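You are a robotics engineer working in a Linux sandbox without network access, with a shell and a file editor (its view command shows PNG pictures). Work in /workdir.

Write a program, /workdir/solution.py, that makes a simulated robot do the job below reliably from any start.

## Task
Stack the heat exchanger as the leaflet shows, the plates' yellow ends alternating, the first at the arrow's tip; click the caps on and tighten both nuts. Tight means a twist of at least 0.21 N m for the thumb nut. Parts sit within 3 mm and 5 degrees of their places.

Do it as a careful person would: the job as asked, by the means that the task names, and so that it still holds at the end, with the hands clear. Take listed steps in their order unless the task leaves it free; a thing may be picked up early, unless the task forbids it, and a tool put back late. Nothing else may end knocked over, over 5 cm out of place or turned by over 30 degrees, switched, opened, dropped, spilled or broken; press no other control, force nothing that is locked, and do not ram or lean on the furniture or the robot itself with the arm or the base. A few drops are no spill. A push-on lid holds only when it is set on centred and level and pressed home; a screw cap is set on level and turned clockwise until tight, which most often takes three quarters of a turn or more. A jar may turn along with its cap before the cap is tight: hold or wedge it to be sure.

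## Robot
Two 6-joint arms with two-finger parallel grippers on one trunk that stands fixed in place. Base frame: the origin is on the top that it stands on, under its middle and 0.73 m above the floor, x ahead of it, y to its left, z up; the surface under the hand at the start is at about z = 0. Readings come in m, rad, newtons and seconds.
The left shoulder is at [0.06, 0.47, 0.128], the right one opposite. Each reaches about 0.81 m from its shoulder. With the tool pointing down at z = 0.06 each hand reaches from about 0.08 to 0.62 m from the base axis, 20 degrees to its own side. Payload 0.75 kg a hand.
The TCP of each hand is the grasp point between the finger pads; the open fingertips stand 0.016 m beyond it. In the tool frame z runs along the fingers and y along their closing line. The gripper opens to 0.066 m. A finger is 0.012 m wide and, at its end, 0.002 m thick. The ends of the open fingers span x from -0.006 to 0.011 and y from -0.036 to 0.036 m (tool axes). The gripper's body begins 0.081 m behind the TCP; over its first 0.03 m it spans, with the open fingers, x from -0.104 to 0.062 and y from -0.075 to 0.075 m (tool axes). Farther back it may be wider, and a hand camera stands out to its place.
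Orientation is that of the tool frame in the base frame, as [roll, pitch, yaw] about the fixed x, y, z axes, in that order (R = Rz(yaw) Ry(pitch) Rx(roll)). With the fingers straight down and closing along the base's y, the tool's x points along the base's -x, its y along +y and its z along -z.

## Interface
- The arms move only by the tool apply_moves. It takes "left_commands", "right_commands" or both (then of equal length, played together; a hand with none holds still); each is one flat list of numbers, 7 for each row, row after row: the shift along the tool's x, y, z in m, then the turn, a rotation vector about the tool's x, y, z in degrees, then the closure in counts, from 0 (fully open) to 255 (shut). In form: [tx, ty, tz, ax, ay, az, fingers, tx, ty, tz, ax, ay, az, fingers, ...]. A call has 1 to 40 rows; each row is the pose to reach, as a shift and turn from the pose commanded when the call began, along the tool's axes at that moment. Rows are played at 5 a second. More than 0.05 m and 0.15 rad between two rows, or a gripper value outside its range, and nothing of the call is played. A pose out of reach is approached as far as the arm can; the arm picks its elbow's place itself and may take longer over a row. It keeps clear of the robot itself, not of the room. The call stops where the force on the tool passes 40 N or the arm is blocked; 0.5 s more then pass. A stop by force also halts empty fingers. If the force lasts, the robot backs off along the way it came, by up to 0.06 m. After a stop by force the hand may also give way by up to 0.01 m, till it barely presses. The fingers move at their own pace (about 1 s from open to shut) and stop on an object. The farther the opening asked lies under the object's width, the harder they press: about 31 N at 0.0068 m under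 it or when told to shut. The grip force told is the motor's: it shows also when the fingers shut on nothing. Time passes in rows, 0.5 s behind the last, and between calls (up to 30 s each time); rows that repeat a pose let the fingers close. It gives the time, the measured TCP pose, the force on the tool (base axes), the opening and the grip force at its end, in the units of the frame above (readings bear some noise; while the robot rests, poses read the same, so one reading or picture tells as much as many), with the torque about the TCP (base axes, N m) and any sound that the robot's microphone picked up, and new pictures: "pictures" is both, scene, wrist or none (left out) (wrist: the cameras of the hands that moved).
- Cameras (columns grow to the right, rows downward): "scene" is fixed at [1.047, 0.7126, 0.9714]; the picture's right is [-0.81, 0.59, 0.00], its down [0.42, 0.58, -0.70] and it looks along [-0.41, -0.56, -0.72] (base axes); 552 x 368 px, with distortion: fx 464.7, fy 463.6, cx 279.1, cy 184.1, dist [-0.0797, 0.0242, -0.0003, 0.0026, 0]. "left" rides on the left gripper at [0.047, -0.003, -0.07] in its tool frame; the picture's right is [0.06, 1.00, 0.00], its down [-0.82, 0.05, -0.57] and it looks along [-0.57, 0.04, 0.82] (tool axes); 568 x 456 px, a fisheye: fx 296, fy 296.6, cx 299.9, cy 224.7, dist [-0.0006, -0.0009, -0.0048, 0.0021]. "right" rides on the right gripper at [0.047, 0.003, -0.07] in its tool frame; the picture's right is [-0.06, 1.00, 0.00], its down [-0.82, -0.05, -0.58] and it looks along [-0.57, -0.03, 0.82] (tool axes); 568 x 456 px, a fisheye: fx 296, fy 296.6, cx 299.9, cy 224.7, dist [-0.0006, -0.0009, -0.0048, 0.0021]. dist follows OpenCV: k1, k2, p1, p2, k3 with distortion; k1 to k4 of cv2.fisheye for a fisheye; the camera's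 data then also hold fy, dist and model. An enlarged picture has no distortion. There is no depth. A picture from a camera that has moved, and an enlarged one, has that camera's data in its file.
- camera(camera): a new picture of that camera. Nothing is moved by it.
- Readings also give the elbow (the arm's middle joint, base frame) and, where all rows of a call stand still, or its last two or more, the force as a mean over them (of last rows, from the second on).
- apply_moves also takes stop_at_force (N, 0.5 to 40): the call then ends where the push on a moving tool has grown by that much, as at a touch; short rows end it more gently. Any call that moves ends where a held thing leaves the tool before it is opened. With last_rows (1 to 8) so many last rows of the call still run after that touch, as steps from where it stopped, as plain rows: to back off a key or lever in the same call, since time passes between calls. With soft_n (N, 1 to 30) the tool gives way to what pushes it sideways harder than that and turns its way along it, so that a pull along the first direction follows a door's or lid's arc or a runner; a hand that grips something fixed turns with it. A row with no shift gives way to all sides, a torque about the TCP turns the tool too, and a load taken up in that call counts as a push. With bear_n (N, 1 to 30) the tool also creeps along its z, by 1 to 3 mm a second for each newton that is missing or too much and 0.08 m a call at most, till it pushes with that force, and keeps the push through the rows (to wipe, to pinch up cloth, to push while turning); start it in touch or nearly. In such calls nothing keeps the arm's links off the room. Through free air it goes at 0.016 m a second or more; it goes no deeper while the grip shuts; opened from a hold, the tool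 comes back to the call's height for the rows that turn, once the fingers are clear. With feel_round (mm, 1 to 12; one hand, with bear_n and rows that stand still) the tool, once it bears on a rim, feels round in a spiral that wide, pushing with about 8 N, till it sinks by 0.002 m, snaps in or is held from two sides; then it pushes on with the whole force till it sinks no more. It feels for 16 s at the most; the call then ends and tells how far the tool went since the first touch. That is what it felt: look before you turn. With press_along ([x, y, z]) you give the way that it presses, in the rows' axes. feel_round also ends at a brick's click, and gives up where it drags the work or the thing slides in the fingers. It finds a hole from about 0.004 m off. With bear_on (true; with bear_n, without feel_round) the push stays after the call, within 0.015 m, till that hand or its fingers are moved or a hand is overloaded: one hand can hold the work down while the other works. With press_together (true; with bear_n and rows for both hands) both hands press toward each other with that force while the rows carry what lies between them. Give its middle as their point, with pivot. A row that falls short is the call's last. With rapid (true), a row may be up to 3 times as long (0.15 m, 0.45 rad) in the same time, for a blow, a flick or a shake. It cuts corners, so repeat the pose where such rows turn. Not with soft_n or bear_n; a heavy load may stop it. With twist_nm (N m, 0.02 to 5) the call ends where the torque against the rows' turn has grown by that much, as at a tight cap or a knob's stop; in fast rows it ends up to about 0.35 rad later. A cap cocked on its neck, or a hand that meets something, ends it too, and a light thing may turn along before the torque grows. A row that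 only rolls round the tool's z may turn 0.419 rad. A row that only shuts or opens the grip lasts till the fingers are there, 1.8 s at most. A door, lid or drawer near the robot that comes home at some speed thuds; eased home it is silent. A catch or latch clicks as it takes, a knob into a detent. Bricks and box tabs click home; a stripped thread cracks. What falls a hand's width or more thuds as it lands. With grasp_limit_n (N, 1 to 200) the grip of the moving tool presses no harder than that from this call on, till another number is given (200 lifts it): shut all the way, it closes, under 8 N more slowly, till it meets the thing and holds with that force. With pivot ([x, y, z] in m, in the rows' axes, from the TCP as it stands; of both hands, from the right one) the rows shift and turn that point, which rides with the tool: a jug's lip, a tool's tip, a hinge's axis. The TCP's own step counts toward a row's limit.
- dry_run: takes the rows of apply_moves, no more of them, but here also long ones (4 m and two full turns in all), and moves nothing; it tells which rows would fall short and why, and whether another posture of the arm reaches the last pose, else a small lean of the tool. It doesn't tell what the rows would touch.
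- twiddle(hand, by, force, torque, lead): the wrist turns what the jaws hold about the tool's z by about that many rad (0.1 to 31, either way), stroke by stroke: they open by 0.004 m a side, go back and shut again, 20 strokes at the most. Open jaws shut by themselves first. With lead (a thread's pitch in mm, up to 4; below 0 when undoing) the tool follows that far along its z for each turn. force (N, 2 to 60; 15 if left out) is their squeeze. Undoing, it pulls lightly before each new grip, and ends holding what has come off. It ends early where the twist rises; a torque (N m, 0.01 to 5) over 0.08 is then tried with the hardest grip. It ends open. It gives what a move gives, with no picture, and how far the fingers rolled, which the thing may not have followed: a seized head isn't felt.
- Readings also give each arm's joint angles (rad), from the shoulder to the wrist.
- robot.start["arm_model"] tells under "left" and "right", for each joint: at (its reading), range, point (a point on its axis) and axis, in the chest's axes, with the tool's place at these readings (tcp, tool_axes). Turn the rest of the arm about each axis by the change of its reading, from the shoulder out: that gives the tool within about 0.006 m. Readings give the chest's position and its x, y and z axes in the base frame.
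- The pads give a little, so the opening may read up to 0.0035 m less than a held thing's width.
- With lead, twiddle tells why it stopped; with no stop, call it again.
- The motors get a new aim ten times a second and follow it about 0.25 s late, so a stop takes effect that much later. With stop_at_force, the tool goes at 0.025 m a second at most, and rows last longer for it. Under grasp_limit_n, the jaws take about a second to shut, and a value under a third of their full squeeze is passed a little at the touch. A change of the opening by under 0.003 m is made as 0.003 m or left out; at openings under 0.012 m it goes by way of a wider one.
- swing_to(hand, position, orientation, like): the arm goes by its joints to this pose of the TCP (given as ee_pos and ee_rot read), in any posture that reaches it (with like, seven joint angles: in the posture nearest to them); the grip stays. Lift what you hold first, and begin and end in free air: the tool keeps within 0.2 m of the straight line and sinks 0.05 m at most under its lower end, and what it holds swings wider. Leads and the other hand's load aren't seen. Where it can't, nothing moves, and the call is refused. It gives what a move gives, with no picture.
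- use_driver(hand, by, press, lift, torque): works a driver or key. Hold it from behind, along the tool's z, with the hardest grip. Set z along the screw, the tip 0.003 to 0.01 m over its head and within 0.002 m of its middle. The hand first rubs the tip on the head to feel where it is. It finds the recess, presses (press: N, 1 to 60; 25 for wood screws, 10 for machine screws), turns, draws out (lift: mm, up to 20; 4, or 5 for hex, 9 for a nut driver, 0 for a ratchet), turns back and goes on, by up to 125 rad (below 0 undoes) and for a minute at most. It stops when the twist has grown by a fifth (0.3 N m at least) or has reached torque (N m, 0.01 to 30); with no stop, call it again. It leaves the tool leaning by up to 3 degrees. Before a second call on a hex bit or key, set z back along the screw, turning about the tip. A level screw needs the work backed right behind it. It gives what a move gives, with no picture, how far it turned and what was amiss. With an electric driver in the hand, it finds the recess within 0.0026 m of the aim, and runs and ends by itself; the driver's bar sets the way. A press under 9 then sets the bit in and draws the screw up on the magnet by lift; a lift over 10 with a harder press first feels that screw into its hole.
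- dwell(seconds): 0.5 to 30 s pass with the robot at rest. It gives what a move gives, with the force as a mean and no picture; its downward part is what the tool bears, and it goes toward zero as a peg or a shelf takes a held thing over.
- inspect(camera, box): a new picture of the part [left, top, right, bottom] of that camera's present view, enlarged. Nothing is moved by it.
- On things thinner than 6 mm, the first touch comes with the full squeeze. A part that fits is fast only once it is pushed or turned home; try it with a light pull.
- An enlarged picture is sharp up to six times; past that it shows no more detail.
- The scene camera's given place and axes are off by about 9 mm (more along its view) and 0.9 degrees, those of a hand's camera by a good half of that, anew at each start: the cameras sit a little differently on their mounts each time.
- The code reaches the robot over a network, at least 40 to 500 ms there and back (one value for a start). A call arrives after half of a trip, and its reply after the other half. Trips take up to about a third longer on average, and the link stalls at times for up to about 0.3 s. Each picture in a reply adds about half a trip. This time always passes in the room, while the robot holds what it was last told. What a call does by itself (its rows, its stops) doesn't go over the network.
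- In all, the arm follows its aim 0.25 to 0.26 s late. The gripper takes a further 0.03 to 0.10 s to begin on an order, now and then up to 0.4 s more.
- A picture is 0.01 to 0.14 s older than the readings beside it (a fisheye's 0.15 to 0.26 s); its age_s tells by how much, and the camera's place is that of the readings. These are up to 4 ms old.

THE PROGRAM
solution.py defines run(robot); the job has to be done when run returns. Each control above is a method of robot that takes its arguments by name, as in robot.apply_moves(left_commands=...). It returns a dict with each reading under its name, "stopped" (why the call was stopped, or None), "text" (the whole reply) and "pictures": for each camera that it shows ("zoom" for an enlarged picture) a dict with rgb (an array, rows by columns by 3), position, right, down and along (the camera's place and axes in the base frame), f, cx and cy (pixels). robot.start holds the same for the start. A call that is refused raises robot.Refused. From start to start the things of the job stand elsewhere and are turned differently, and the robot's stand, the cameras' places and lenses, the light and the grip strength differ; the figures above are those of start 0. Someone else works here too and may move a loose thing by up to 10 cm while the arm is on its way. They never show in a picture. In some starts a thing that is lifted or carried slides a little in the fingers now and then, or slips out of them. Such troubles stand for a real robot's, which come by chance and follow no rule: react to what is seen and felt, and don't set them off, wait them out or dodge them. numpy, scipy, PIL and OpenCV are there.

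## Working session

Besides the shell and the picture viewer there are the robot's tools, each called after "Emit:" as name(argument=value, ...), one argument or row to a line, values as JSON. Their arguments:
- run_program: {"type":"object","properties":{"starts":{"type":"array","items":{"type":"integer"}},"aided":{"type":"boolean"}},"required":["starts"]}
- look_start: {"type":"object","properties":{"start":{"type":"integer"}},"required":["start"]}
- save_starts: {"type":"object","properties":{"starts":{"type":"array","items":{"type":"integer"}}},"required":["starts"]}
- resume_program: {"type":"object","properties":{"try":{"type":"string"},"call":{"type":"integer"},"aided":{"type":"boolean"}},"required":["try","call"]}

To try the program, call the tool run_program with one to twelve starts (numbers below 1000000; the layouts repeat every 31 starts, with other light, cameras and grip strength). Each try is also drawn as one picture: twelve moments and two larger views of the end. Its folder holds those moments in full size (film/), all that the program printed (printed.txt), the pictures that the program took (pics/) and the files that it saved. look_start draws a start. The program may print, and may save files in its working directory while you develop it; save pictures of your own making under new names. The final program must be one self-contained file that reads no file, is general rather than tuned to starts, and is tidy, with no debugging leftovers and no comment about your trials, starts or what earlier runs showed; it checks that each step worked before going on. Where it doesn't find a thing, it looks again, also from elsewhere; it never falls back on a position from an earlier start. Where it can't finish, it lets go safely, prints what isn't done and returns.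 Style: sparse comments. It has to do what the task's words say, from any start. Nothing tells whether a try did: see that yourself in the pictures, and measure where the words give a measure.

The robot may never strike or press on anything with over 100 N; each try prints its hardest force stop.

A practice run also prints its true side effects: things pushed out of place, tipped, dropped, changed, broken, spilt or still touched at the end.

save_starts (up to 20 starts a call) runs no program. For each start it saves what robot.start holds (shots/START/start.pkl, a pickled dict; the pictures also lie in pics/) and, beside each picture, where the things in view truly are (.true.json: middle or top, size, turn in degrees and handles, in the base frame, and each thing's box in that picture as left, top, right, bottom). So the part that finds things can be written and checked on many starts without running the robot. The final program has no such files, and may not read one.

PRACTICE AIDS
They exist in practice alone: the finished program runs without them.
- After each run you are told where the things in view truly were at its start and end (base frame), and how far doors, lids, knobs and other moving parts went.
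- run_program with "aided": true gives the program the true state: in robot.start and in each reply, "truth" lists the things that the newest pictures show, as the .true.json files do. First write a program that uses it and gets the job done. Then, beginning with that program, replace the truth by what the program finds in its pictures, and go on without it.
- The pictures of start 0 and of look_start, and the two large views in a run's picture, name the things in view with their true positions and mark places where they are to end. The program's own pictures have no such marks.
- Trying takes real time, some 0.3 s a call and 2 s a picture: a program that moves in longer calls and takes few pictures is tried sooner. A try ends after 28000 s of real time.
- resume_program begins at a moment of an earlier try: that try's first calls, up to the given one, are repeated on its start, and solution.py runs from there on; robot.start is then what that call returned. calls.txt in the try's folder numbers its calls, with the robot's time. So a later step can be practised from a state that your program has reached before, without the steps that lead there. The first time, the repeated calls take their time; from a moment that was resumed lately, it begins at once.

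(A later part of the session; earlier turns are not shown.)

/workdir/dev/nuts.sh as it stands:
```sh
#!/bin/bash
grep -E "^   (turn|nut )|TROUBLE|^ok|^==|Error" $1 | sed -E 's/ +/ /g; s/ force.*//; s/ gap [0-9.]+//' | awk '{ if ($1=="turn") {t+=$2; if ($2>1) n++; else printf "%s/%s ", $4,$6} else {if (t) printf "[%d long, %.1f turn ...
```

Emit:
run_program(
  starts=[112,113,114,115,116,117,118,119,120,121,122,123],
)

```text
start 112: the program ran to its end; ended at 1318 s after 825 calls; force stops 0; side effects: none; picture: runs/031_start112/film.png
truly, at the start (base frame, m): chevron plate middle [0.415, -0.13, 0.023], turned 180.0 degrees; chevron plate middle [0.415, -0.213, 0.023], turned 180.0 degrees; chevron plate middle [0.415, -0.296, 0.023], turned 0.0 degrees; chevron plate middle [0.415, -0.379, 0.023], turned 180.0 degrees; chevron plate middle [0.415, 0.19, 0.023], turned 0.0 degrees; chevron plate middle [0.415, 0.273, 0.023], turned 180.0 degrees; chevron plate middle [0.415, 0.356, 0.023], turned 0.0 degrees; chevron plate middle [0.415, 0.439, 0.023], turned 0.0 degrees; chevron plate middle [0.58, -0.07, 0.023], turned 90.0 degrees; cover plate middle [0.58, 0.13, 0.033], turned 90.0 degrees; spacer sleeve middle [0.555, -0.21, 0.025], turned 90.0 degrees; spacer sleeve middle [0.555, -0.265, 0.025], turned 90.0 degrees; thumb nut middle [0.555, -0.325, 0.019], turned 90.0 degrees; thumb nut middle [0.617, -0.325, 0.019], turned 90.0 degrees; port cap middle [0.55, 0.27, 0.021], turned 90.0 degrees; port cap middle [0.55, 0.325, 0.021], turned 90.0 degrees
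truly, at the end (base frame, m): chevron plate middle [0.415, 0.03, 0.047], turned -90.0 degrees; chevron plate middle [0.414, 0.03, 0.055], turned -90.0 degrees; chevron plate middle [0.414, 0.031, 0.039], turned -90.0 degrees; chevron plate middle [0.415, 0.031, 0.043], turned 90.0 degrees; chevron plate middle [0.416, 0.03, 0.059], turned 90.0 degrees; chevron plate middle [0.415, 0.03, 0.032], turned -90.0 degrees; chevron plate middle [0.415, 0.031, 0.051], turned 90.0 degrees; chevron plate middle [0.414, 0.03, 0.028], turned 90.0 degrees; chevron plate middle [0.415, 0.031, 0.035], turned 90.0 degrees; cover plate middle [0.415, 0.031, 0.073], turned 90.0 degrees; spacer sleeve middle [0.415, 0.101, 0.084], turned -166.0 degrees; spacer sleeve middle [0.415, -0.039, 0.084], turned -150.0 degrees; thumb nut middle [0.415, -0.04, 0.104], turned -24.0 degrees; thumb nut middle [0.415, 0.1, 0.104], turned 0.0 degrees; port cap middle [0.429, 0.068, 0.08], turned 88.0 degrees; port cap middle [0.401, -0.006, 0.08], turned -76.0 degrees
TROUBLE call 372 t=690 pic 111 step 12 left at [558.9 265.6 72.0 y165.1 t179.6]: the cap is no longer where it was
fitted 18 tight [1, 1, 1, 1, 0, 0, 1, 1] t=1318 real 3538 cpu 135

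start 113: the program ran to its end; ended at 1565 s after 941 calls; force stops 0; side effects: none; picture: runs/031_start113/film.png
truly, at the start (base frame, m): chevron plate middle [0.415, -0.13, 0.023], turned 180.0 degrees; chevron plate middle [0.415, -0.213, 0.023], turned 180.0 degrees; chevron plate middle [0.415, -0.296, 0.023], turned 0.0 degrees; chevron plate middle [0.415, -0.379, 0.023], turned 180.0 degrees; chevron plate middle [0.415, 0.19, 0.023], turned 0.0 degrees; chevron plate middle [0.415, 0.273, 0.023], turned 180.0 degrees; chevron plate middle [0.415, 0.356, 0.023], turned 0.0 degrees; chevron plate middle [0.415, 0.439, 0.023], turned 0.0 degrees; chevron plate middle [0.58, -0.07, 0.023], turned 90.0 degrees; cover plate middle [0.58, 0.13, 0.033], turned 90.0 degrees; spacer sleeve middle [0.555, -0.21, 0.025], turned 90.0 degrees; spacer sleeve middle [0.555, -0.265, 0.025], turned 90.0 degrees; thumb nut middle [0.555, -0.325, 0.019], turned 90.0 degrees; thumb nut middle [0.617, -0.325, 0.019], turned 90.0 degrees; port cap middle [0.55, 0.27, 0.021], turned 90.0 degrees; port cap middle [0.55, 0.325, 0.021], turned 90.0 degrees
truly, at the end (base frame, m): chevron plate middle [0.415, 0.03, 0.055], turned -90.0 degrees; chevron plate middle [0.415, 0.03, 0.039], turned -90.0 degrees; chevron plate middle [0.414, 0.029, 0.047], turned -90.0 degrees; chevron plate middle [0.414, 0.03, 0.043], turned 90.0 degrees; chevron plate middle [0.415, 0.03, 0.059], turned 90.0 degrees; chevron plate middle [0.414, 0.03, 0.032], turned -90.0 degrees; chevron plate middle [0.415, 0.03, 0.051], turned 90.0 degrees; chevron plate middle [0.415, 0.029, 0.028], turned 90.0 degrees; chevron plate middle [0.415, 0.03, 0.035], turned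 90.0 degrees; cover plate middle [0.415, 0.03, 0.073], turned 90.0 degrees; spacer sleeve middle [0.415, 0.1, 0.084], turned 30.0 degrees; spacer sleeve middle [0.414, -0.04, 0.084], turned -32.0 degrees; thumb nut middle [0.414, -0.04, 0.104], turned -15.0 degrees; thumb nut middle [0.415, 0.1, 0.104], turned 100.0 degrees; port cap middle [0.401, 0.067, 0.08], turned 136.0 degrees; port cap middle [0.429, 0.067, 0.08], turned 83.0 degrees
TROUBLE call 128 t=282 pic 50 step 2 right at [425.6 -1.4 50.4 y89.7 t142.6]: the plate sticks on its way down
TROUBLE call 170 t=341 pic 64 step 2 right at [426.9 8.6 56.7 y94.8 t134.1]: the plate sticks on its way down
TROUBLE call 552 t=1011 pic 170 step 16 right at [425.4 -43.5 146.3 y90.3 t171.6]: the nut doesn't go on
TROUBLE call 592 t=1070 pic 180 step 16 right at [425.4 -43.3 148.6 y90.9 t171.0]: the nut doesn't go on
fitted 18 tight [1, 1, 1, 1, 0, 0, 1, 1] t=1565 real 4279 cpu 146

start 114: the program ran to its end; ended at 1630 s after 817 calls; force stops 0; side effects: none; picture: runs/031_start114/film.png
truly, at the start (base frame, m): chevron plate middle [0.415, -0.13, 0.023], turned 180.0 degrees; chevron plate middle [0.415, -0.213, 0.023], turned 180.0 degrees; chevron plate middle [0.415, -0.296, 0.023], turned 0.0 degrees; chevron plate middle [0.415, -0.379, 0.023], turned 180.0 degrees; chevron plate middle [0.415, 0.19, 0.023], turned 0.0 degrees; chevron plate middle [0.415, 0.273, 0.023], turned 180.0 degrees; chevron plate middle [0.415, 0.356, 0.023], turned 0.0 degrees; chevron plate middle [0.415, 0.439, 0.023], turned 0.0 degrees; chevron plate middle [0.58, -0.07, 0.023], turned 90.0 degrees; cover plate middle [0.58, 0.13, 0.033], turned 90.0 degrees; spacer sleeve middle [0.555, -0.21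, 0.025], turned 90.0 degrees; spacer sleeve middle [0.555, -0.265, 0.025], turned 90.0 degrees; thumb nut middle [0.555, -0.325, 0.019], turned 90.0 degrees; thumb nut middle [0.617, -0.325, 0.019], turned 90.0 degrees; port cap middle [0.55, 0.27, 0.021], turned 90.0 degrees; port cap middle [0.55, 0.325, 0.021], turned 90.0 degrees
truly, at the end (base frame, m): chevron plate middle [0.415, 0.031, 0.047], turned -90.0 degrees; chevron plate middle [0.415, 0.03, 0.055], turned -90.0 degrees; chevron plate middle [0.415, 0.031, 0.039], turned -90.0 degrees; chevron plate middle [0.414, 0.03, 0.043], turned 90.0 degrees; chevron plate middle [0.415, 0.031, 0.059], turned 90.0 degrees; chevron plate middle [0.415, 0.031, 0.032], turned -90.0 degrees; chevron plate middle [0.414, 0.031, 0.051], turned 90.0 degrees; chevron plate middle [0.414, 0.031, 0.028], turned 90.0 degrees; chevron plate middle [0.415, 0.031, 0.035], turned 90.0 degrees; cover plate middle [0.415, 0.031, 0.073], turned 90.0 degrees; spacer sleeve middle [0.415, 0.101, 0.084], turned 31.0 degrees; spacer sleeve middle [0.415, -0.039, 0.084], turned 35.0 degrees; thumb nut middle [0.415, -0.04, 0.104], turned -105.0 degrees; thumb nut middle [0.415, 0.1, 0.104], turned 127.0 degrees; port cap middle [0.401, 0.068, 0.08], turned 134.0 degrees; port cap middle [0.401, -0.006, 0.08], turned -87.0 degrees
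fitted 18 tight [1, 1, 1, 1, 0, 0, 1, 1] t=1630 real 4990 cpu 136

start 115: the program ran to its end; ended at 1285 s after 749 calls; force stops 0; side effects: none; picture: runs/031_start115/film.png
truly, at the start (base frame, m): chevron plate middle [0.415, -0.13, 0.023], turned 180.0 degrees; chevron plate middle [0.415, -0.213, 0.023], turned 180.0 degrees; chevron plate middle [0.415, -0.296, 0.023], turned 0.0 degrees; chevron plate middle [0.415, -0.379, 0.023], turned 180.0 degrees; chevron plate middle [0.415, 0.19, 0.023], turned 0.0 degrees; chevron plate middle [0.415, 0.273, 0.023], turned 180.0 degrees; chevron plate middle [0.415, 0.356, 0.023], turned 0.0 degrees; chevron plate middle [0.415, 0.439, 0.023], turned 0.0 degrees; chevron plate middle [0.58, -0.07, 0.023], turned 90.0 degrees; cover plate middle [0.58, 0.13, 0.033], turned 90.0 degrees; spacer sleeve middle [0.555, -0.21, 0.025], turned 90.0 degrees; spacer sleeve middle [0.555, -0.265, 0.025], turned 90.0 degrees; thumb nut middle [0.555, -0.325, 0.019], turned 90.0 degrees; thumb nut middle [0.617, -0.325, 0.019], turned 90.0 degrees; port cap middle [0.55, 0.27, 0.021], turned 90.0 degrees; port cap middle [0.55, 0.325, 0.021], turned 90.0 degrees
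truly, at the end (base frame, m): chevron plate middle [0.414, 0.03, 0.047], turned -90.0 degrees; chevron plate middle [0.415, 0.03, 0.055], turned -90.0 degrees; chevron plate middle [0.415, 0.031, 0.039], turned -90.0 degrees; chevron plate middle [0.415, 0.031, 0.043], turned 90.0 degrees; chevron plate middle [0.415, 0.03, 0.059], turned 90.0 degrees; chevron plate middle [0.414, 0.03, 0.032], turned -90.0 degrees; chevron plate middle [0.415, 0.031, 0.051], turned 90.0 degrees; chevron plate middle [0.415, 0.031, 0.028], turned 90.0 degrees; chevron plate middle [0.415, 0.03, 0.036], turned 90.0 degrees; cover plate middle [0.415, 0.03, 0.073], turned 90.0 degrees; spacer sleeve middle [0.415, 0.1, 0.084], turned -166.0 degrees; spacer sleeve middle [0.415, -0.039, 0.084], turned -77.0 degrees; thumb nut middle [0.415, -0.04, 0.104], turned 1.0 degrees; thumb nut middle [0.415, 0.1, 0.104], turned 27.0 degrees; port cap middle [0.401, 0.067, 0.08], turned 135.0 degrees; port cap middle [0.401, -0.007, 0.08], turned -103.0 degrees
fitted 18 tight [1, 1, 1, 1, 0, 0, 1, 1] t=1285 real 3976 cpu 139

start 116: the program ran to its end; ended at 1285 s after 753 calls; force stops 0; side effects: none; picture: runs/031_start116/film.png
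truly, at the start (base frame, m): chevron plate middle [0.415, -0.13, 0.023], turned 180.0 degrees; chevron plate middle [0.415, -0.213, 0.023], turned 180.0 degrees; chevron plate middle [0.415, -0.296, 0.023], turned 0.0 degrees; chevron plate middle [0.415, -0.379, 0.023], turned 180.0 degrees; chevron plate middle [0.415, 0.19, 0.023], turned 0.0 degrees; chevron plate middle [0.415, 0.273, 0.023], turned 180.0 degrees; chevron plate middle [0.415, 0.356, 0.023], turned 0.0 degrees; chevron plate middle [0.415, 0.439, 0.023], turned 0.0 degrees; chevron plate middle [0.58, -0.07, 0.023], turned 90.0 degrees; cover plate middle [0.58, 0.13, 0.033], turned 90.0 degrees; spacer sleeve middle [0.555, -0.21, 0.025], turned 90.0 degrees; spacer sleeve middle [0.555, -0.265, 0.025], turned 90.0 degrees; thumb nut middle [0.555, -0.325, 0.019], turned 90.0 degrees; thumb nut middle [0.617, -0.325, 0.019], turned 90.0 degrees; port cap middle [0.55, 0.27, 0.021], turned 90.0 degrees; port cap middle [0.55, 0.325, 0.021], turned 90.0 degrees
truly, at the end (base frame, m): chevron plate middle [0.414, 0.03, 0.047], turned -90.0 degrees; chevron plate middle [0.415, 0.03, 0.055], turned -90.0 degrees; chevron plate middle [0.414, 0.031, 0.039], turned -91.0 degrees; chevron plate middle [0.415, 0.03, 0.043], turned 90.0 degrees; chevron plate middle [0.415, 0.031, 0.059], turned 90.0 degrees; chevron plate middle [0.415, 0.031, 0.032], turned -90.0 degrees; chevron plate middle [0.415, 0.031, 0.051], turned 90.0 degrees; chevron plate middle [0.415, 0.03, 0.028], turned 90.0 degrees; chevron plate middle [0.415, 0.03, 0.035], turned 90.0 degrees; cover plate middle [0.415, 0.031, 0.073], turned 90.0 degrees; spacer sleeve middle [0.415, 0.1, 0.084], turned 16.0 degrees; spacer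 sleeve middle [0.415, -0.039, 0.084], turned 63.0 degrees; thumb nut middle [0.414, -0.04, 0.104], turned -30.0 degrees; thumb nut middle [0.415, 0.1, 0.104], turned 178.0 degrees; port cap middle [0.401, 0.068, 0.08], turned 135.0 degrees; port cap middle [0.401, -0.006, 0.08], turned -91.0 degrees
TROUBLE call 473 t=888 pic 138 step 17 right at [606.0 -237.2 106.1 y-45.8 t140.0]: the right arm was stopped in row 6 (right hand): the held thing left the tool; the commanded pose is now t
fitted 18 tight [1, 1, 1, 1, 0, 0, 1, 1] t=1284 real 3807 cpu 132

start 117: the program ran to its end; ended at 1308 s after 702 calls; force stops 0; side effects: none; picture: runs/031_start117/film.png
truly, at the start (base frame, m): chevron plate middle [0.415, -0.13, 0.023], turned 180.0 degrees; chevron plate middle [0.415, -0.213, 0.023], turned 180.0 degrees; chevron plate middle [0.415, -0.296, 0.023], turned 0.0 degrees; chevron plate middle [0.415, -0.379, 0.023], turned 180.0 degrees; chevron plate middle [0.415, 0.19, 0.023], turned 0.0 degrees; chevron plate middle [0.415, 0.273, 0.023], turned 180.0 degrees; chevron plate middle [0.415, 0.356, 0.023], turned 0.0 degrees; chevron plate middle [0.415, 0.439, 0.023], turned 0.0 degrees; chevron plate middle [0.58, -0.07, 0.023], turned 90.0 degrees; cover plate middle [0.58, 0.13, 0.033], turned 90.0 degrees; spacer sleeve middle [0.555, -0.21, 0.025], turned 90.0 degrees; spacer sleeve middle [0.555, -0.265, 0.025], turned 90.0 degrees; thumb nut middle [0.555, -0.325, 0.019], turned 90.0 degrees; thumb nut middle [0.617, -0.325, 0.019], turned 90.0 degrees; port cap middle [0.55, 0.27, 0.021], turned 90.0 degrees; port cap middle [0.55, 0.325, 0.021], turned 90.0 degrees
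truly, at the end (base frame, m): chevron plate middle [0.414, 0.029, 0.055], turned -90.0 degrees; chevron plate middle [0.415, 0.029, 0.048], turned -90.0 degrees; chevron plate middle [0.415, 0.03, 0.04], turned -90.0 degrees; chevron plate middle [0.415, 0.03, 0.044], turned 90.0 degrees; chevron plate middle [0.415, 0.029, 0.059], turned 90.0 degrees; chevron plate middle [0.415, 0.029, 0.032], turned -90.0 degrees; chevron plate middle [0.415, 0.03, 0.051], turned 90.0 degrees; chevron plate middle [0.414, 0.029, 0.028], turned 90.0 degrees; chevron plate middle [0.415, 0.029, 0.036], turned 90.0 degrees; cover plate middle [0.415, 0.029, 0.073], turned 90.0 degrees; spacer sleeve middle [0.415, 0.1, 0.084], turned 175.0 degrees; spacer sleeve middle [0.415, -0.04, 0.084], turned 29.0 degrees; thumb nut middle [0.414, -0.04, 0.104], turned 177.0 degrees; thumb nut middle [0.415, 0.1, 0.104], turned -172.0 degrees; port cap middle [0.429, 0.066, 0.08], turned 87.0 degrees; port cap middle [0.401, -0.008, 0.08], turned -76.0 degrees
fitted 18 tight [1, 1, 1, 1, 0, 0, 1, 1] t=1308 real 3333 cpu 129

start 118: the program ran to its end; ended at 1666 s after 813 calls; force stops 0; side effects: none; picture: runs/031_start118/film.png
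truly, at the start (base frame, m): chevron plate middle [0.415, -0.13, 0.023], turned 180.0 degrees; chevron plate middle [0.415, -0.213, 0.023], turned 180.0 degrees; chevron plate middle [0.415, -0.296, 0.023], turned 0.0 degrees; chevron plate middle [0.415, -0.379, 0.023], turned 180.0 degrees; chevron plate middle [0.415, 0.19, 0.023], turned 0.0 degrees; chevron plate middle [0.415, 0.273, 0.023], turned 180.0 degrees; chevron plate middle [0.415, 0.356, 0.023], turned 0.0 degrees; chevron plate middle [0.415, 0.439, 0.023], turned 0.0 degrees; chevron plate middle [0.58, -0.07, 0.023], turned 90.0 degrees; cover plate middle [0.58, 0.13, 0.033], turned 90.0 degrees; spacer sleeve middle [0.555, -0.21, 0.025], turned 90.0 degrees; spacer sleeve middle [0.555, -0.265, 0.025], turned 90.0 degrees; thumb nut middle [0.555, -0.325, 0.019], turned 90.0 degrees; thumb nut middle [0.617, -0.325, 0.019], turned 90.0 degrees; port cap middle [0.55, 0.27, 0.021], turned 90.0 degrees; port cap middle [0.55, 0.325, 0.021], turned 90.0 degrees
truly, at the end (base frame, m): chevron plate middle [0.414, 0.03, 0.055], turned -90.0 degrees; chevron plate middle [0.414, 0.03, 0.039], turned -90.0 degrees; chevron plate middle [0.415, 0.03, 0.047], turned -90.0 degrees; chevron plate middle [0.414, 0.03, 0.043], turned 90.0 degrees; chevron plate middle [0.415, 0.03, 0.059], turned 90.0 degrees; chevron plate middle [0.414, 0.031, 0.032], turned -90.0 degrees; chevron plate middle [0.414, 0.03, 0.051], turned 90.0 degrees; chevron plate middle [0.415, 0.03, 0.028], turned 90.0 degrees; chevron plate middle [0.415, 0.031, 0.035], turned 90.0 degrees; cover plate middle [0.414, 0.031, 0.073], turned 90.0 degrees; spacer sleeve middle [0.415, 0.1, 0.084], turned 31.0 degrees; spacer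 sleeve middle [0.414, -0.039, 0.084], turned -78.0 degrees; thumb nut middle [0.414, -0.039, 0.104], turned -14.0 degrees; thumb nut middle [0.414, 0.101, 0.104], turned -167.0 degrees; port cap middle [0.4, 0.068, 0.08], turned 135.0 degrees; port cap middle [0.4, -0.006, 0.08], turned -89.0 degrees
fitted 18 tight [1, 1, 1, 1, 0, 0, 1, 1] t=1666 real 4864 cpu 133

start 119: the program ran to its end; ended at 1372 s after 857 calls; force stops 0; side effects: none; picture: runs/031_start119/film.png
truly, at the start (base frame, m): chevron plate middle [0.415, -0.13, 0.023], turned 180.0 degrees; chevron plate middle [0.415, -0.213, 0.023], turned 180.0 degrees; chevron plate middle [0.415, -0.296, 0.023], turned 0.0 degrees; chevron plate middle [0.415, -0.379, 0.023], turned 180.0 degrees; chevron plate middle [0.415, 0.19, 0.023], turned 0.0 degrees; chevron plate middle [0.415, 0.273, 0.023], turned 180.0 degrees; chevron plate middle [0.415, 0.356, 0.023], turned 0.0 degrees; chevron plate middle [0.415, 0.439, 0.023], turned 0.0 degrees; chevron plate middle [0.58, -0.07, 0.023], turned 90.0 degrees; cover plate middle [0.58, 0.13, 0.033], turned 90.0 degrees; spacer sleeve middle [0.555, -0.21, 0.025], turned 90.0 degrees; spacer sleeve middle [0.555, -0.265, 0.025], turned 90.0 degrees; thumb nut middle [0.555, -0.325, 0.019], turned 90.0 degrees; thumb nut middle [0.617, -0.325, 0.019], turned 90.0 degrees; port cap middle [0.55, 0.27, 0.021], turned 90.0 degrees; port cap middle [0.55, 0.325, 0.021], turned 90.0 degrees
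truly, at the end (base frame, m): chevron plate middle [0.415, 0.031, 0.047], turned -90.0 degrees; chevron plate middle [0.414, 0.031, 0.055], turned -90.0 degrees; chevron plate middle [0.415, 0.031, 0.039], turned -90.0 degrees; chevron plate middle [0.414, 0.031, 0.043], turned 90.0 degrees; chevron plate middle [0.416, 0.03, 0.059], turned 90.0 degrees; chevron plate middle [0.414, 0.03, 0.032], turned -90.0 degrees; chevron plate middle [0.414, 0.031, 0.051], turned 90.0 degrees; chevron plate middle [0.416, 0.03, 0.028], turned 90.0 degrees; chevron plate middle [0.416, 0.031, 0.035], turned 90.0 degrees; cover plate middle [0.414, 0.031, 0.073], turned 90.0 degrees; spacer sleeve middle [0.415, 0.101, 0.084], turned 43.0 degrees; spacer sleeve middle [0.414, -0.04, 0.084], turned -1.0 degrees; thumb nut middle [0.415, -0.04, 0.104], turned -135.0 degrees; thumb nut middle [0.415, 0.1, 0.104], turned 176.0 degrees; port cap middle [0.401, 0.068, 0.08], turned 151.0 degrees; port cap middle [0.4, -0.006, 0.08], turned -85.0 degrees
TROUBLE call 434 t=792 pic 127 step 15 right at [554.5 -227.8 78.5 y119.8 t144.4]: the sleeve is no longer where it was
TROUBLE call 485 t=878 pic 142 step 16 right at [404.1 -40.8 151.7 y-16.3 t172.1]: the nut doesn't go on
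fitted 18 tight [1, 1, 1, 1, 0, 0, 1, 1] t=1372 real 3810 cpu 138

start 120: the program ran to its end; ended at 1352 s after 814 calls; force stops 0; side effects: none; picture: runs/031_start120/film.png
truly, at the start (base frame, m): chevron plate middle [0.415, -0.13, 0.023], turned 180.0 degrees; chevron plate middle [0.415, -0.213, 0.023], turned 180.0 degrees; chevron plate middle [0.415, -0.296, 0.023], turned 0.0 degrees; chevron plate middle [0.415, -0.379, 0.023], turned 180.0 degrees; chevron plate middle [0.415, 0.19, 0.023], turned 0.0 degrees; chevron plate middle [0.415, 0.273, 0.023], turned 180.0 degrees; chevron plate middle [0.415, 0.356, 0.023], turned 0.0 degrees; chevron plate middle [0.415, 0.439, 0.023], turned 0.0 degrees; chevron plate middle [0.58, -0.07, 0.023], turned 90.0 degrees; cover plate middle [0.58, 0.13, 0.033], turned 90.0 degrees; spacer sleeve middle [0.555, -0.21, 0.025], turned 90.0 degrees; spacer sleeve middle [0.555, -0.265, 0.025], turned 90.0 degrees; thumb nut middle [0.555, -0.325, 0.019], turned 90.0 degrees; thumb nut middle [0.617, -0.325, 0.019], turned 90.0 degrees; port cap middle [0.55, 0.27, 0.021], turned 90.0 degrees; port cap middle [0.55, 0.325, 0.021], turned 90.0 degrees
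truly, at the end (base frame, m): chevron plate middle [0.414, 0.03, 0.047], turned -90.0 degrees; chevron plate middle [0.414, 0.031, 0.055], turned -90.0 degrees; chevron plate middle [0.414, 0.03, 0.039], turned -90.0 degrees; chevron plate middle [0.415, 0.03, 0.043], turned 90.0 degrees; chevron plate middle [0.415, 0.03, 0.059], turned 90.0 degrees; chevron plate middle [0.415, 0.029, 0.032], turned -90.0 degrees; chevron plate middle [0.415, 0.03, 0.051], turned 90.0 degrees; chevron plate middle [0.414, 0.03, 0.028], turned 90.0 degrees; chevron plate middle [0.415, 0.031, 0.035], turned 90.0 degrees; cover plate middle [0.415, 0.03, 0.073], turned 90.0 degrees; spacer sleeve middle [0.415, 0.1, 0.084], turned -164.0 degrees; spacer sleeve middle [0.414, -0.039, 0.084], turned -1.0 degrees; thumb nut middle [0.415, -0.04, 0.104], turned -177.0 degrees; thumb nut middle [0.415, 0.1, 0.104], turned 30.0 degrees; port cap middle [0.401, 0.067, 0.08], turned 149.0 degrees; port cap middle [0.401, -0.007, 0.08], turned -89.0 degrees
fitted 18 tight [1, 1, 1, 1, 0, 0, 1, 1] t=1352 real 3980 cpu 135

start 121: the program ran to its end; ended at 1310 s after 812 calls; force stops 0; side effects: none; picture: runs/031_start121/film.png
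truly, at the start (base frame, m): chevron plate middle [0.415, -0.13, 0.023], turned 180.0 degrees; chevron plate middle [0.415, -0.213, 0.023], turned 180.0 degrees; chevron plate middle [0.415, -0.296, 0.023], turned 0.0 degrees; chevron plate middle [0.415, -0.379, 0.023], turned 180.0 degrees; chevron plate middle [0.415, 0.19, 0.023], turned 0.0 degrees; chevron plate middle [0.415, 0.273, 0.023], turned 180.0 degrees; chevron plate middle [0.415, 0.356, 0.023], turned 0.0 degrees; chevron plate middle [0.415, 0.439, 0.023], turned 0.0 degrees; chevron plate middle [0.58, -0.07, 0.023], turned 90.0 degrees; cover plate middle [0.58, 0.13, 0.033], turned 90.0 degrees; spacer sleeve middle [0.555, -0.21, 0.025], turned 90.0 degrees; spacer sleeve middle [0.555, -0.265, 0.025], turned 90.0 degrees; thumb nut middle [0.555, -0.325, 0.019], turned 90.0 degrees; thumb nut middle [0.617, -0.325, 0.019], turned 90.0 degrees; port cap middle [0.55, 0.27, 0.021], turned 90.0 degrees; port cap middle [0.55, 0.325, 0.021], turned 90.0 degrees
truly, at the end (base frame, m): chevron plate middle [0.415, 0.03, 0.047], turned -90.0 degrees; chevron plate middle [0.415, 0.03, 0.055], turned -90.0 degrees; chevron plate middle [0.414, 0.031, 0.039], turned -90.0 degrees; chevron plate middle [0.415, 0.03, 0.043], turned 90.0 degrees; chevron plate middle [0.415, 0.031, 0.059], turned 90.0 degrees; chevron plate middle [0.414, 0.031, 0.032], turned -90.0 degrees; chevron plate middle [0.415, 0.031, 0.051], turned 90.0 degrees; chevron plate middle [0.416, 0.031, 0.028], turned 90.0 degrees; chevron plate middle [0.416, 0.03, 0.035], turned 90.0 degrees; cover plate middle [0.415, 0.031, 0.073], turned 90.0 degrees; spacer sleeve middle [0.416, 0.1, 0.084], turned -166.0 degrees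; spacer sleeve middle [0.415, -0.04, 0.084], turned -60.0 degrees; thumb nut middle [0.415, -0.04, 0.104], turned 177.0 degrees; thumb nut middle [0.415, 0.1, 0.104], turned 10.0 degrees; port cap middle [0.401, 0.068, 0.08], turned 134.0 degrees; port cap middle [0.401, -0.006, 0.08], turned -84.0 degrees
fitted 18 tight [1, 1, 1, 1, 0, 0, 1, 1] t=1310 real 3813 cpu 135

start 122: the program ran to its end; ended at 1287 s after 796 calls; force stops 0; side effects: none; picture: runs/031_start122/film.png
truly, at the start (base frame, m): chevron plate middle [0.415, -0.13, 0.023], turned 180.0 degrees; chevron plate middle [0.415, -0.213, 0.023], turned 180.0 degrees; chevron plate middle [0.415, -0.296, 0.023], turned 0.0 degrees; chevron plate middle [0.415, -0.379, 0.023], turned 180.0 degrees; chevron plate middle [0.415, 0.19, 0.023], turned 0.0 degrees; chevron plate middle [0.415, 0.273, 0.023], turned 180.0 degrees; chevron plate middle [0.415, 0.356, 0.023], turned 0.0 degrees; chevron plate middle [0.415, 0.439, 0.023], turned 0.0 degrees; chevron plate middle [0.58, -0.07, 0.023], turned 90.0 degrees; cover plate middle [0.58, 0.13, 0.033], turned 90.0 degrees; spacer sleeve middle [0.555, -0.21, 0.025], turned 90.0 degrees; spacer sleeve middle [0.555, -0.265, 0.025], turned 90.0 degrees; thumb nut middle [0.555, -0.325, 0.019], turned 90.0 degrees; thumb nut middle [0.617, -0.325, 0.019], turned 90.0 degrees; port cap middle [0.55, 0.27, 0.021], turned 90.0 degrees; port cap middle [0.55, 0.325, 0.021], turned 90.0 degrees
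truly, at the end (base frame, m): chevron plate middle [0.414, 0.03, 0.047], turned -90.0 degrees; chevron plate middle [0.414, 0.031, 0.055], turned -90.0 degrees; chevron plate middle [0.414, 0.031, 0.039], turned -90.0 degrees; chevron plate middle [0.415, 0.03, 0.043], turned 90.0 degrees; chevron plate middle [0.414, 0.03, 0.059], turned 90.0 degrees; chevron plate middle [0.415, 0.03, 0.032], turned -90.0 degrees; chevron plate middle [0.414, 0.031, 0.051], turned 90.0 degrees; chevron plate middle [0.414, 0.03, 0.028], turned 90.0 degrees; chevron plate middle [0.415, 0.031, 0.035], turned 90.0 degrees; cover plate middle [0.415, 0.03, 0.073], turned 90.0 degrees; spacer sleeve middle [0.415, 0.1, 0.084], turned -166.0 degrees; spacer sleeve middle [0.415, -0.039, 0.084], turned -150.0 degrees; thumb nut middle [0.414, -0.04, 0.104], turned 0.0 degrees; thumb nut middle [0.414, 0.1, 0.104], turned 6.0 degrees; port cap middle [0.401, 0.067, 0.08], turned 133.0 degrees; port cap middle [0.401, -0.007, 0.08], turned -89.0 degrees
TROUBLE call 383 t=716 pic 113 step 13 left at [558.3 264.3 71.6 y164.8 t179.6]: the cap is no longer where it was
fitted 18 tight [1, 1, 1, 1, 0, 0, 1, 1] t=1287 real 3558 cpu 130

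start 123: the program ran to its end; ended at 1421 s after 790 calls; force stops 0; side effects: none; picture: runs/031_start123/film.png
truly, at the start (base frame, m): chevron plate middle [0.415, -0.13, 0.023], turned 180.0 degrees; chevron plate middle [0.415, -0.213, 0.023], turned 180.0 degrees; chevron plate middle [0.415, -0.296, 0.023], turned 0.0 degrees; chevron plate middle [0.415, -0.379, 0.023], turned 180.0 degrees; chevron plate middle [0.415, 0.19, 0.023], turned 0.0 degrees; chevron plate middle [0.415, 0.273, 0.023], turned 180.0 degrees; chevron plate middle [0.415, 0.356, 0.023], turned 0.0 degrees; chevron plate middle [0.415, 0.439, 0.023], turned 0.0 degrees; chevron plate middle [0.58, -0.07, 0.023], turned 90.0 degrees; cover plate middle [0.58, 0.13, 0.033], turned 90.0 degrees; spacer sleeve middle [0.555, -0.21, 0.025], turned 90.0 degrees; spacer sleeve middle [0.555, -0.265, 0.025], turned 90.0 degrees; thumb nut middle [0.555, -0.325, 0.019], turned 90.0 degrees; thumb nut middle [0.617, -0.325, 0.019], turned 90.0 degrees; port cap middle [0.55, 0.27, 0.021], turned 90.0 degrees; port cap middle [0.55, 0.325, 0.021], turned 90.0 degrees
truly, at the end (base frame, m): chevron plate middle [0.414, 0.031, 0.047], turned -90.0 degrees; chevron plate middle [0.414, 0.03, 0.055], turned -90.0 degrees; chevron plate middle [0.415, 0.03, 0.039], turned -90.0 degrees; chevron plate middle [0.414, 0.03, 0.043], turned 90.0 degrees; chevron plate middle [0.415, 0.03, 0.059], turned 90.0 degrees; chevron plate middle [0.415, 0.031, 0.032], turned -90.0 degrees; chevron plate middle [0.415, 0.031, 0.051], turned 90.0 degrees; chevron plate middle [0.414, 0.03, 0.028], turned 90.0 degrees; chevron plate middle [0.415, 0.031, 0.035], turned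 90.0 degrees; cover plate middle [0.414, 0.031, 0.073], turned 90.0 degrees; spacer sleeve middle [0.415, 0.1, 0.084], turned -165.0 degrees; spacer sleeve middle [0.414, -0.039, 0.084], turned -154.0 degrees; thumb nut middle [0.414, -0.04, 0.104], turned -15.0 degrees; thumb nut middle [0.414, 0.1, 0.104], turned 19.0 degrees; port cap middle [0.4, -0.006, 0.08], turned -124.0 degrees; port cap middle [0.428, -0.006, 0.08], turned -179.0 degrees
fitted 18 tight [1, 1, 1, 1, 0, 0, 1, 1] t=1421 real 4113 cpu 134
```

```bash
cd /workdir; ls runs/031_start113/film | head -20; for s in 112 113 114 115 116 117 118 119 120 121 122 123; do echo "$s: $(dev/nuts.sh runs/031_start$s/out.txt | grep -v TROUBLE | awk '/^ nut/{printf "play %s st %s | ", $9,$11} /long/{n=NF; printf "%s %s %s %s %s %s %s | ", $(n-6),$(n-5),$(n-4),$(n-3),$(n-2),$(n-1),$n}')"; done; for s in 112 113 114 115 116 117 118 119 120 121 122 123; do echo "$s: $(grep -A1 'heard: snap' runs/031_start$s/out.txt | grep press | sed -E 's/[][]/ /g' | awk '{printf "%s:%s(%s,%s,%s) ", $2,$5,$6,$7,$8}')"; done
```

```text
00_0s.png
01_44s.png
02_145s.png
03_221s.png
04_298s.png
05_406s.png
06_630s.png
07_862s.png
08_1011s.png
09_1129s.png
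10_1389s.png
11_1565s.png
112: play 7.1 st 0.5932 | 0.27/0.4 0.30/0.1 0.41/0.2 [19 long, 6.2 turns] | play 1.0 st 0.5913 | play 7.2 st 0.5597 | 0.13/0.1 0.23/0.1 0.48/0.4 [19 long, 6.2 turns] | play 0.3 st 0.5602 | 
113: play 7.6 st 0.5910 | 0.30/0.2 0.31/0.0 0.39/0.2 [20 long, 6.1 turns] | play 0.6 st 0.5912 | play 7.1 st 0.5604 | 0.24/0.2 0.28/0.0 0.45/0.5 [19 long, 6.9 turns] | play -0.1 st 0.5608 | 
114: play 6.6 st 0.5916 | 0.13/1.0 0.32/0.8 0.45/1.4 [17 long, 6.1 turns] | play -0.4 st 0.5908 | play 7.1 st 0.5551 | 0.20/0.1 0.30/0.1 0.42/0.4 [19 long, 6.2 turns] | play 0.1 st 0.5563 | 
115: play 7.4 st 0.5908 | 0.23/0.0 0.37/0.3 0.45/1.4 [20 long, 6.1 turns] | play 0.6 st 0.5916 | play 6.7 st 0.5612 | 0.21/0.1 0.16/0.0 0.47/1.2 [18 long, 6.1 turns] | play -0.3 st 0.5594 | 
116: play 7.7 st 0.5911 | 0.17/0.5 0.23/0.2 0.46/0.3 [20 long, 6.2 turns] | play 0.1 st 0.5915 | play 7.4 st 0.5574 | 0.26/0.1 0.27/0.1 0.40/0.9 [20 long, 6.1 turns] | play 0.3 st 0.5588 | 
117: play 7.3 st 0.5913 | 0.32/0.3 0.36/0.2 0.39/0.3 [19 long, 5.6 turns] | play 0.7 st 0.5910 | play 7.0 st 0.5613 | 0.26/0.3 0.35/0.1 0.39/0.1 [18 long, 5.6 turns] | play 0.4 st 0.5620 | 
118: play 6.6 st 0.5919 | 0.36/0.1 0.33/0.5 0.41/0.1 [17 long, 6.1 turns] | play -0.3 st 0.5918 | play 6.9 st 0.5542 | 0.31/0.0 0.33/0.2 0.39/0.1 [18 long, 6.1 turns] | play -0.6 st 0.5550 | 
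119: play 7.0 st 0.5916 | 0.33/0.0 0.32/0.0 0.49/0.0 [18 long, 6.1 turns] | play -0.7 st 0.5921 | play 7.6 st 0.5568 | 0.24/0.1 0.15/0.3 0.39/0.6 [20 long, 6.7 turns] | play 0.7 st 0.5573 | 
120: play 6.5 st 0.5917 | 0.30/0.1 0.28/0.1 0.31/1.8 [17 long, 6.3 turns] | play -1.1 st 0.5920 | play 7.0 st 0.5581 | 0.24/0.1 0.36/0.2 0.30/1.7 [18 long, 6.1 turns] | play 0.3 st 0.5576 | 
121: play 6.8 st 0.5923 | 0.25/0.0 0.31/0.0 0.39/0.9 [18 long, 6.6 turns] | play -0.2 st 0.5921 | play 7.3 st 0.5547 | 0.26/0.1 0.28/0.0 0.40/1.0 [19 long, 6.1 turns] | play 0.8 st 0.5555 | 
122: play 7.3 st 0.5910 | 0.31/0.0 0.35/0.0 0.44/0.6 [19 long, 6.1 turns] | play 0.1 st 0.5905 | play 7.0 st 0.5580 | 0.16/0.6 0.13/0.1 0.48/0.2 [18 long, 6.1 turns] | play 0.5 st 0.5580 | 
123: play 6.7 st 0.5917 | 0.29/0.0 0.32/1.2 0.10/1.9 [17 long, 6.2 turns] | play -0.1 st 0.5912 | play 6.9 st 0.5550 | 0.28/0.0 0.35/0.1 0.40/0.7 [18 long, 6.1 turns] | play -0.0 st 0.5537 | 
112: 16:16.08(0.7,-0.2,0.5) 4:13.95(-0.9,0.5,0.2) 4:12.51(0.8,0.2,0.6) 16:16.98(-0.2,0.2,0.2) 
113: 12:15.66(-0.1,0.5,1.7) 8:15.41(-2.2,-0.2,0.6) 4:12.4(0.2,0.1,1.3) 12:18.07(-0.5,-0.,1.1) 
114: 12:16.85(0.4,0.5,0.8) 4:10.69(-2.1,-0.8,0.4) 16:18.76(0.1,1.3,0.2) 12:18.29(-1.3,0.7,0.3) 
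115: 8:15.47(0.4,-0.5,0.9) 16:19.27(-3.5,0.1,-0.1) 12:14.9(0.4,0.4,0.8) 8:17.57(-0.5,0.4,0.8) 
116: 20:23.15(-1.5,0.5,0.5) 8:14.05(-1.4,0.5,0.7) 12:15.23(-0.6,0.2,0.7) 8:15.21(-0.8,-0.1,0.5) 
117: 12:14.67(0.4,-0.1,1.6) 8:9.74(-1.3,0.1,0.5) 12:15.65(0.6,0.3,0.9) 16:20.6(-1.,-0.9,0.9) 
118: 20:25.9(0.4,0.2,0.5) 20:19.49(-1.3,-0.1,0.4) 8:17.45(0.2,-0.2,1.7) 12:18.72(-1.4,0.8,0.9) 
119: 16:21.42(0.8,1.1,1.3) 8:10.37(-0.9,-0.1,1.3) 12:19.39(0.1,0.1,1.3) 8:13.49(-0.7,-0.4,1.2) 
120: 8:10.85(-0.9,-1.7,2.1) 12:19.72(-1.6,0.4,0.3) 8:17.07(-0.2,0.5,1.4) 12:21.22(-0.4,-0.2,1.2) 
121: 16:17.92(0.2,0.2,0.3) 12:16.42(-2.6,1.,-0.2) 12:18.27(-1.3,0.1,0.5) 8:12.6(-0.7,0.2,0.2) 
122: 4:12.83(0.4,-0.6,2.3) 8:14.4(-1.2,-0.9,1.7) 12:16.3(-0.3,0.2,1.7) 8:17.98(-1.,-0.4,0.8) 
123: 12:18.22(-0.7,0.8,0.9) 16:23.98(-2.6,0.5,0.1) 20:22.6(0.4,1.2,0.3) 20:26.77(-1.6,0.2,-0.1) 
```

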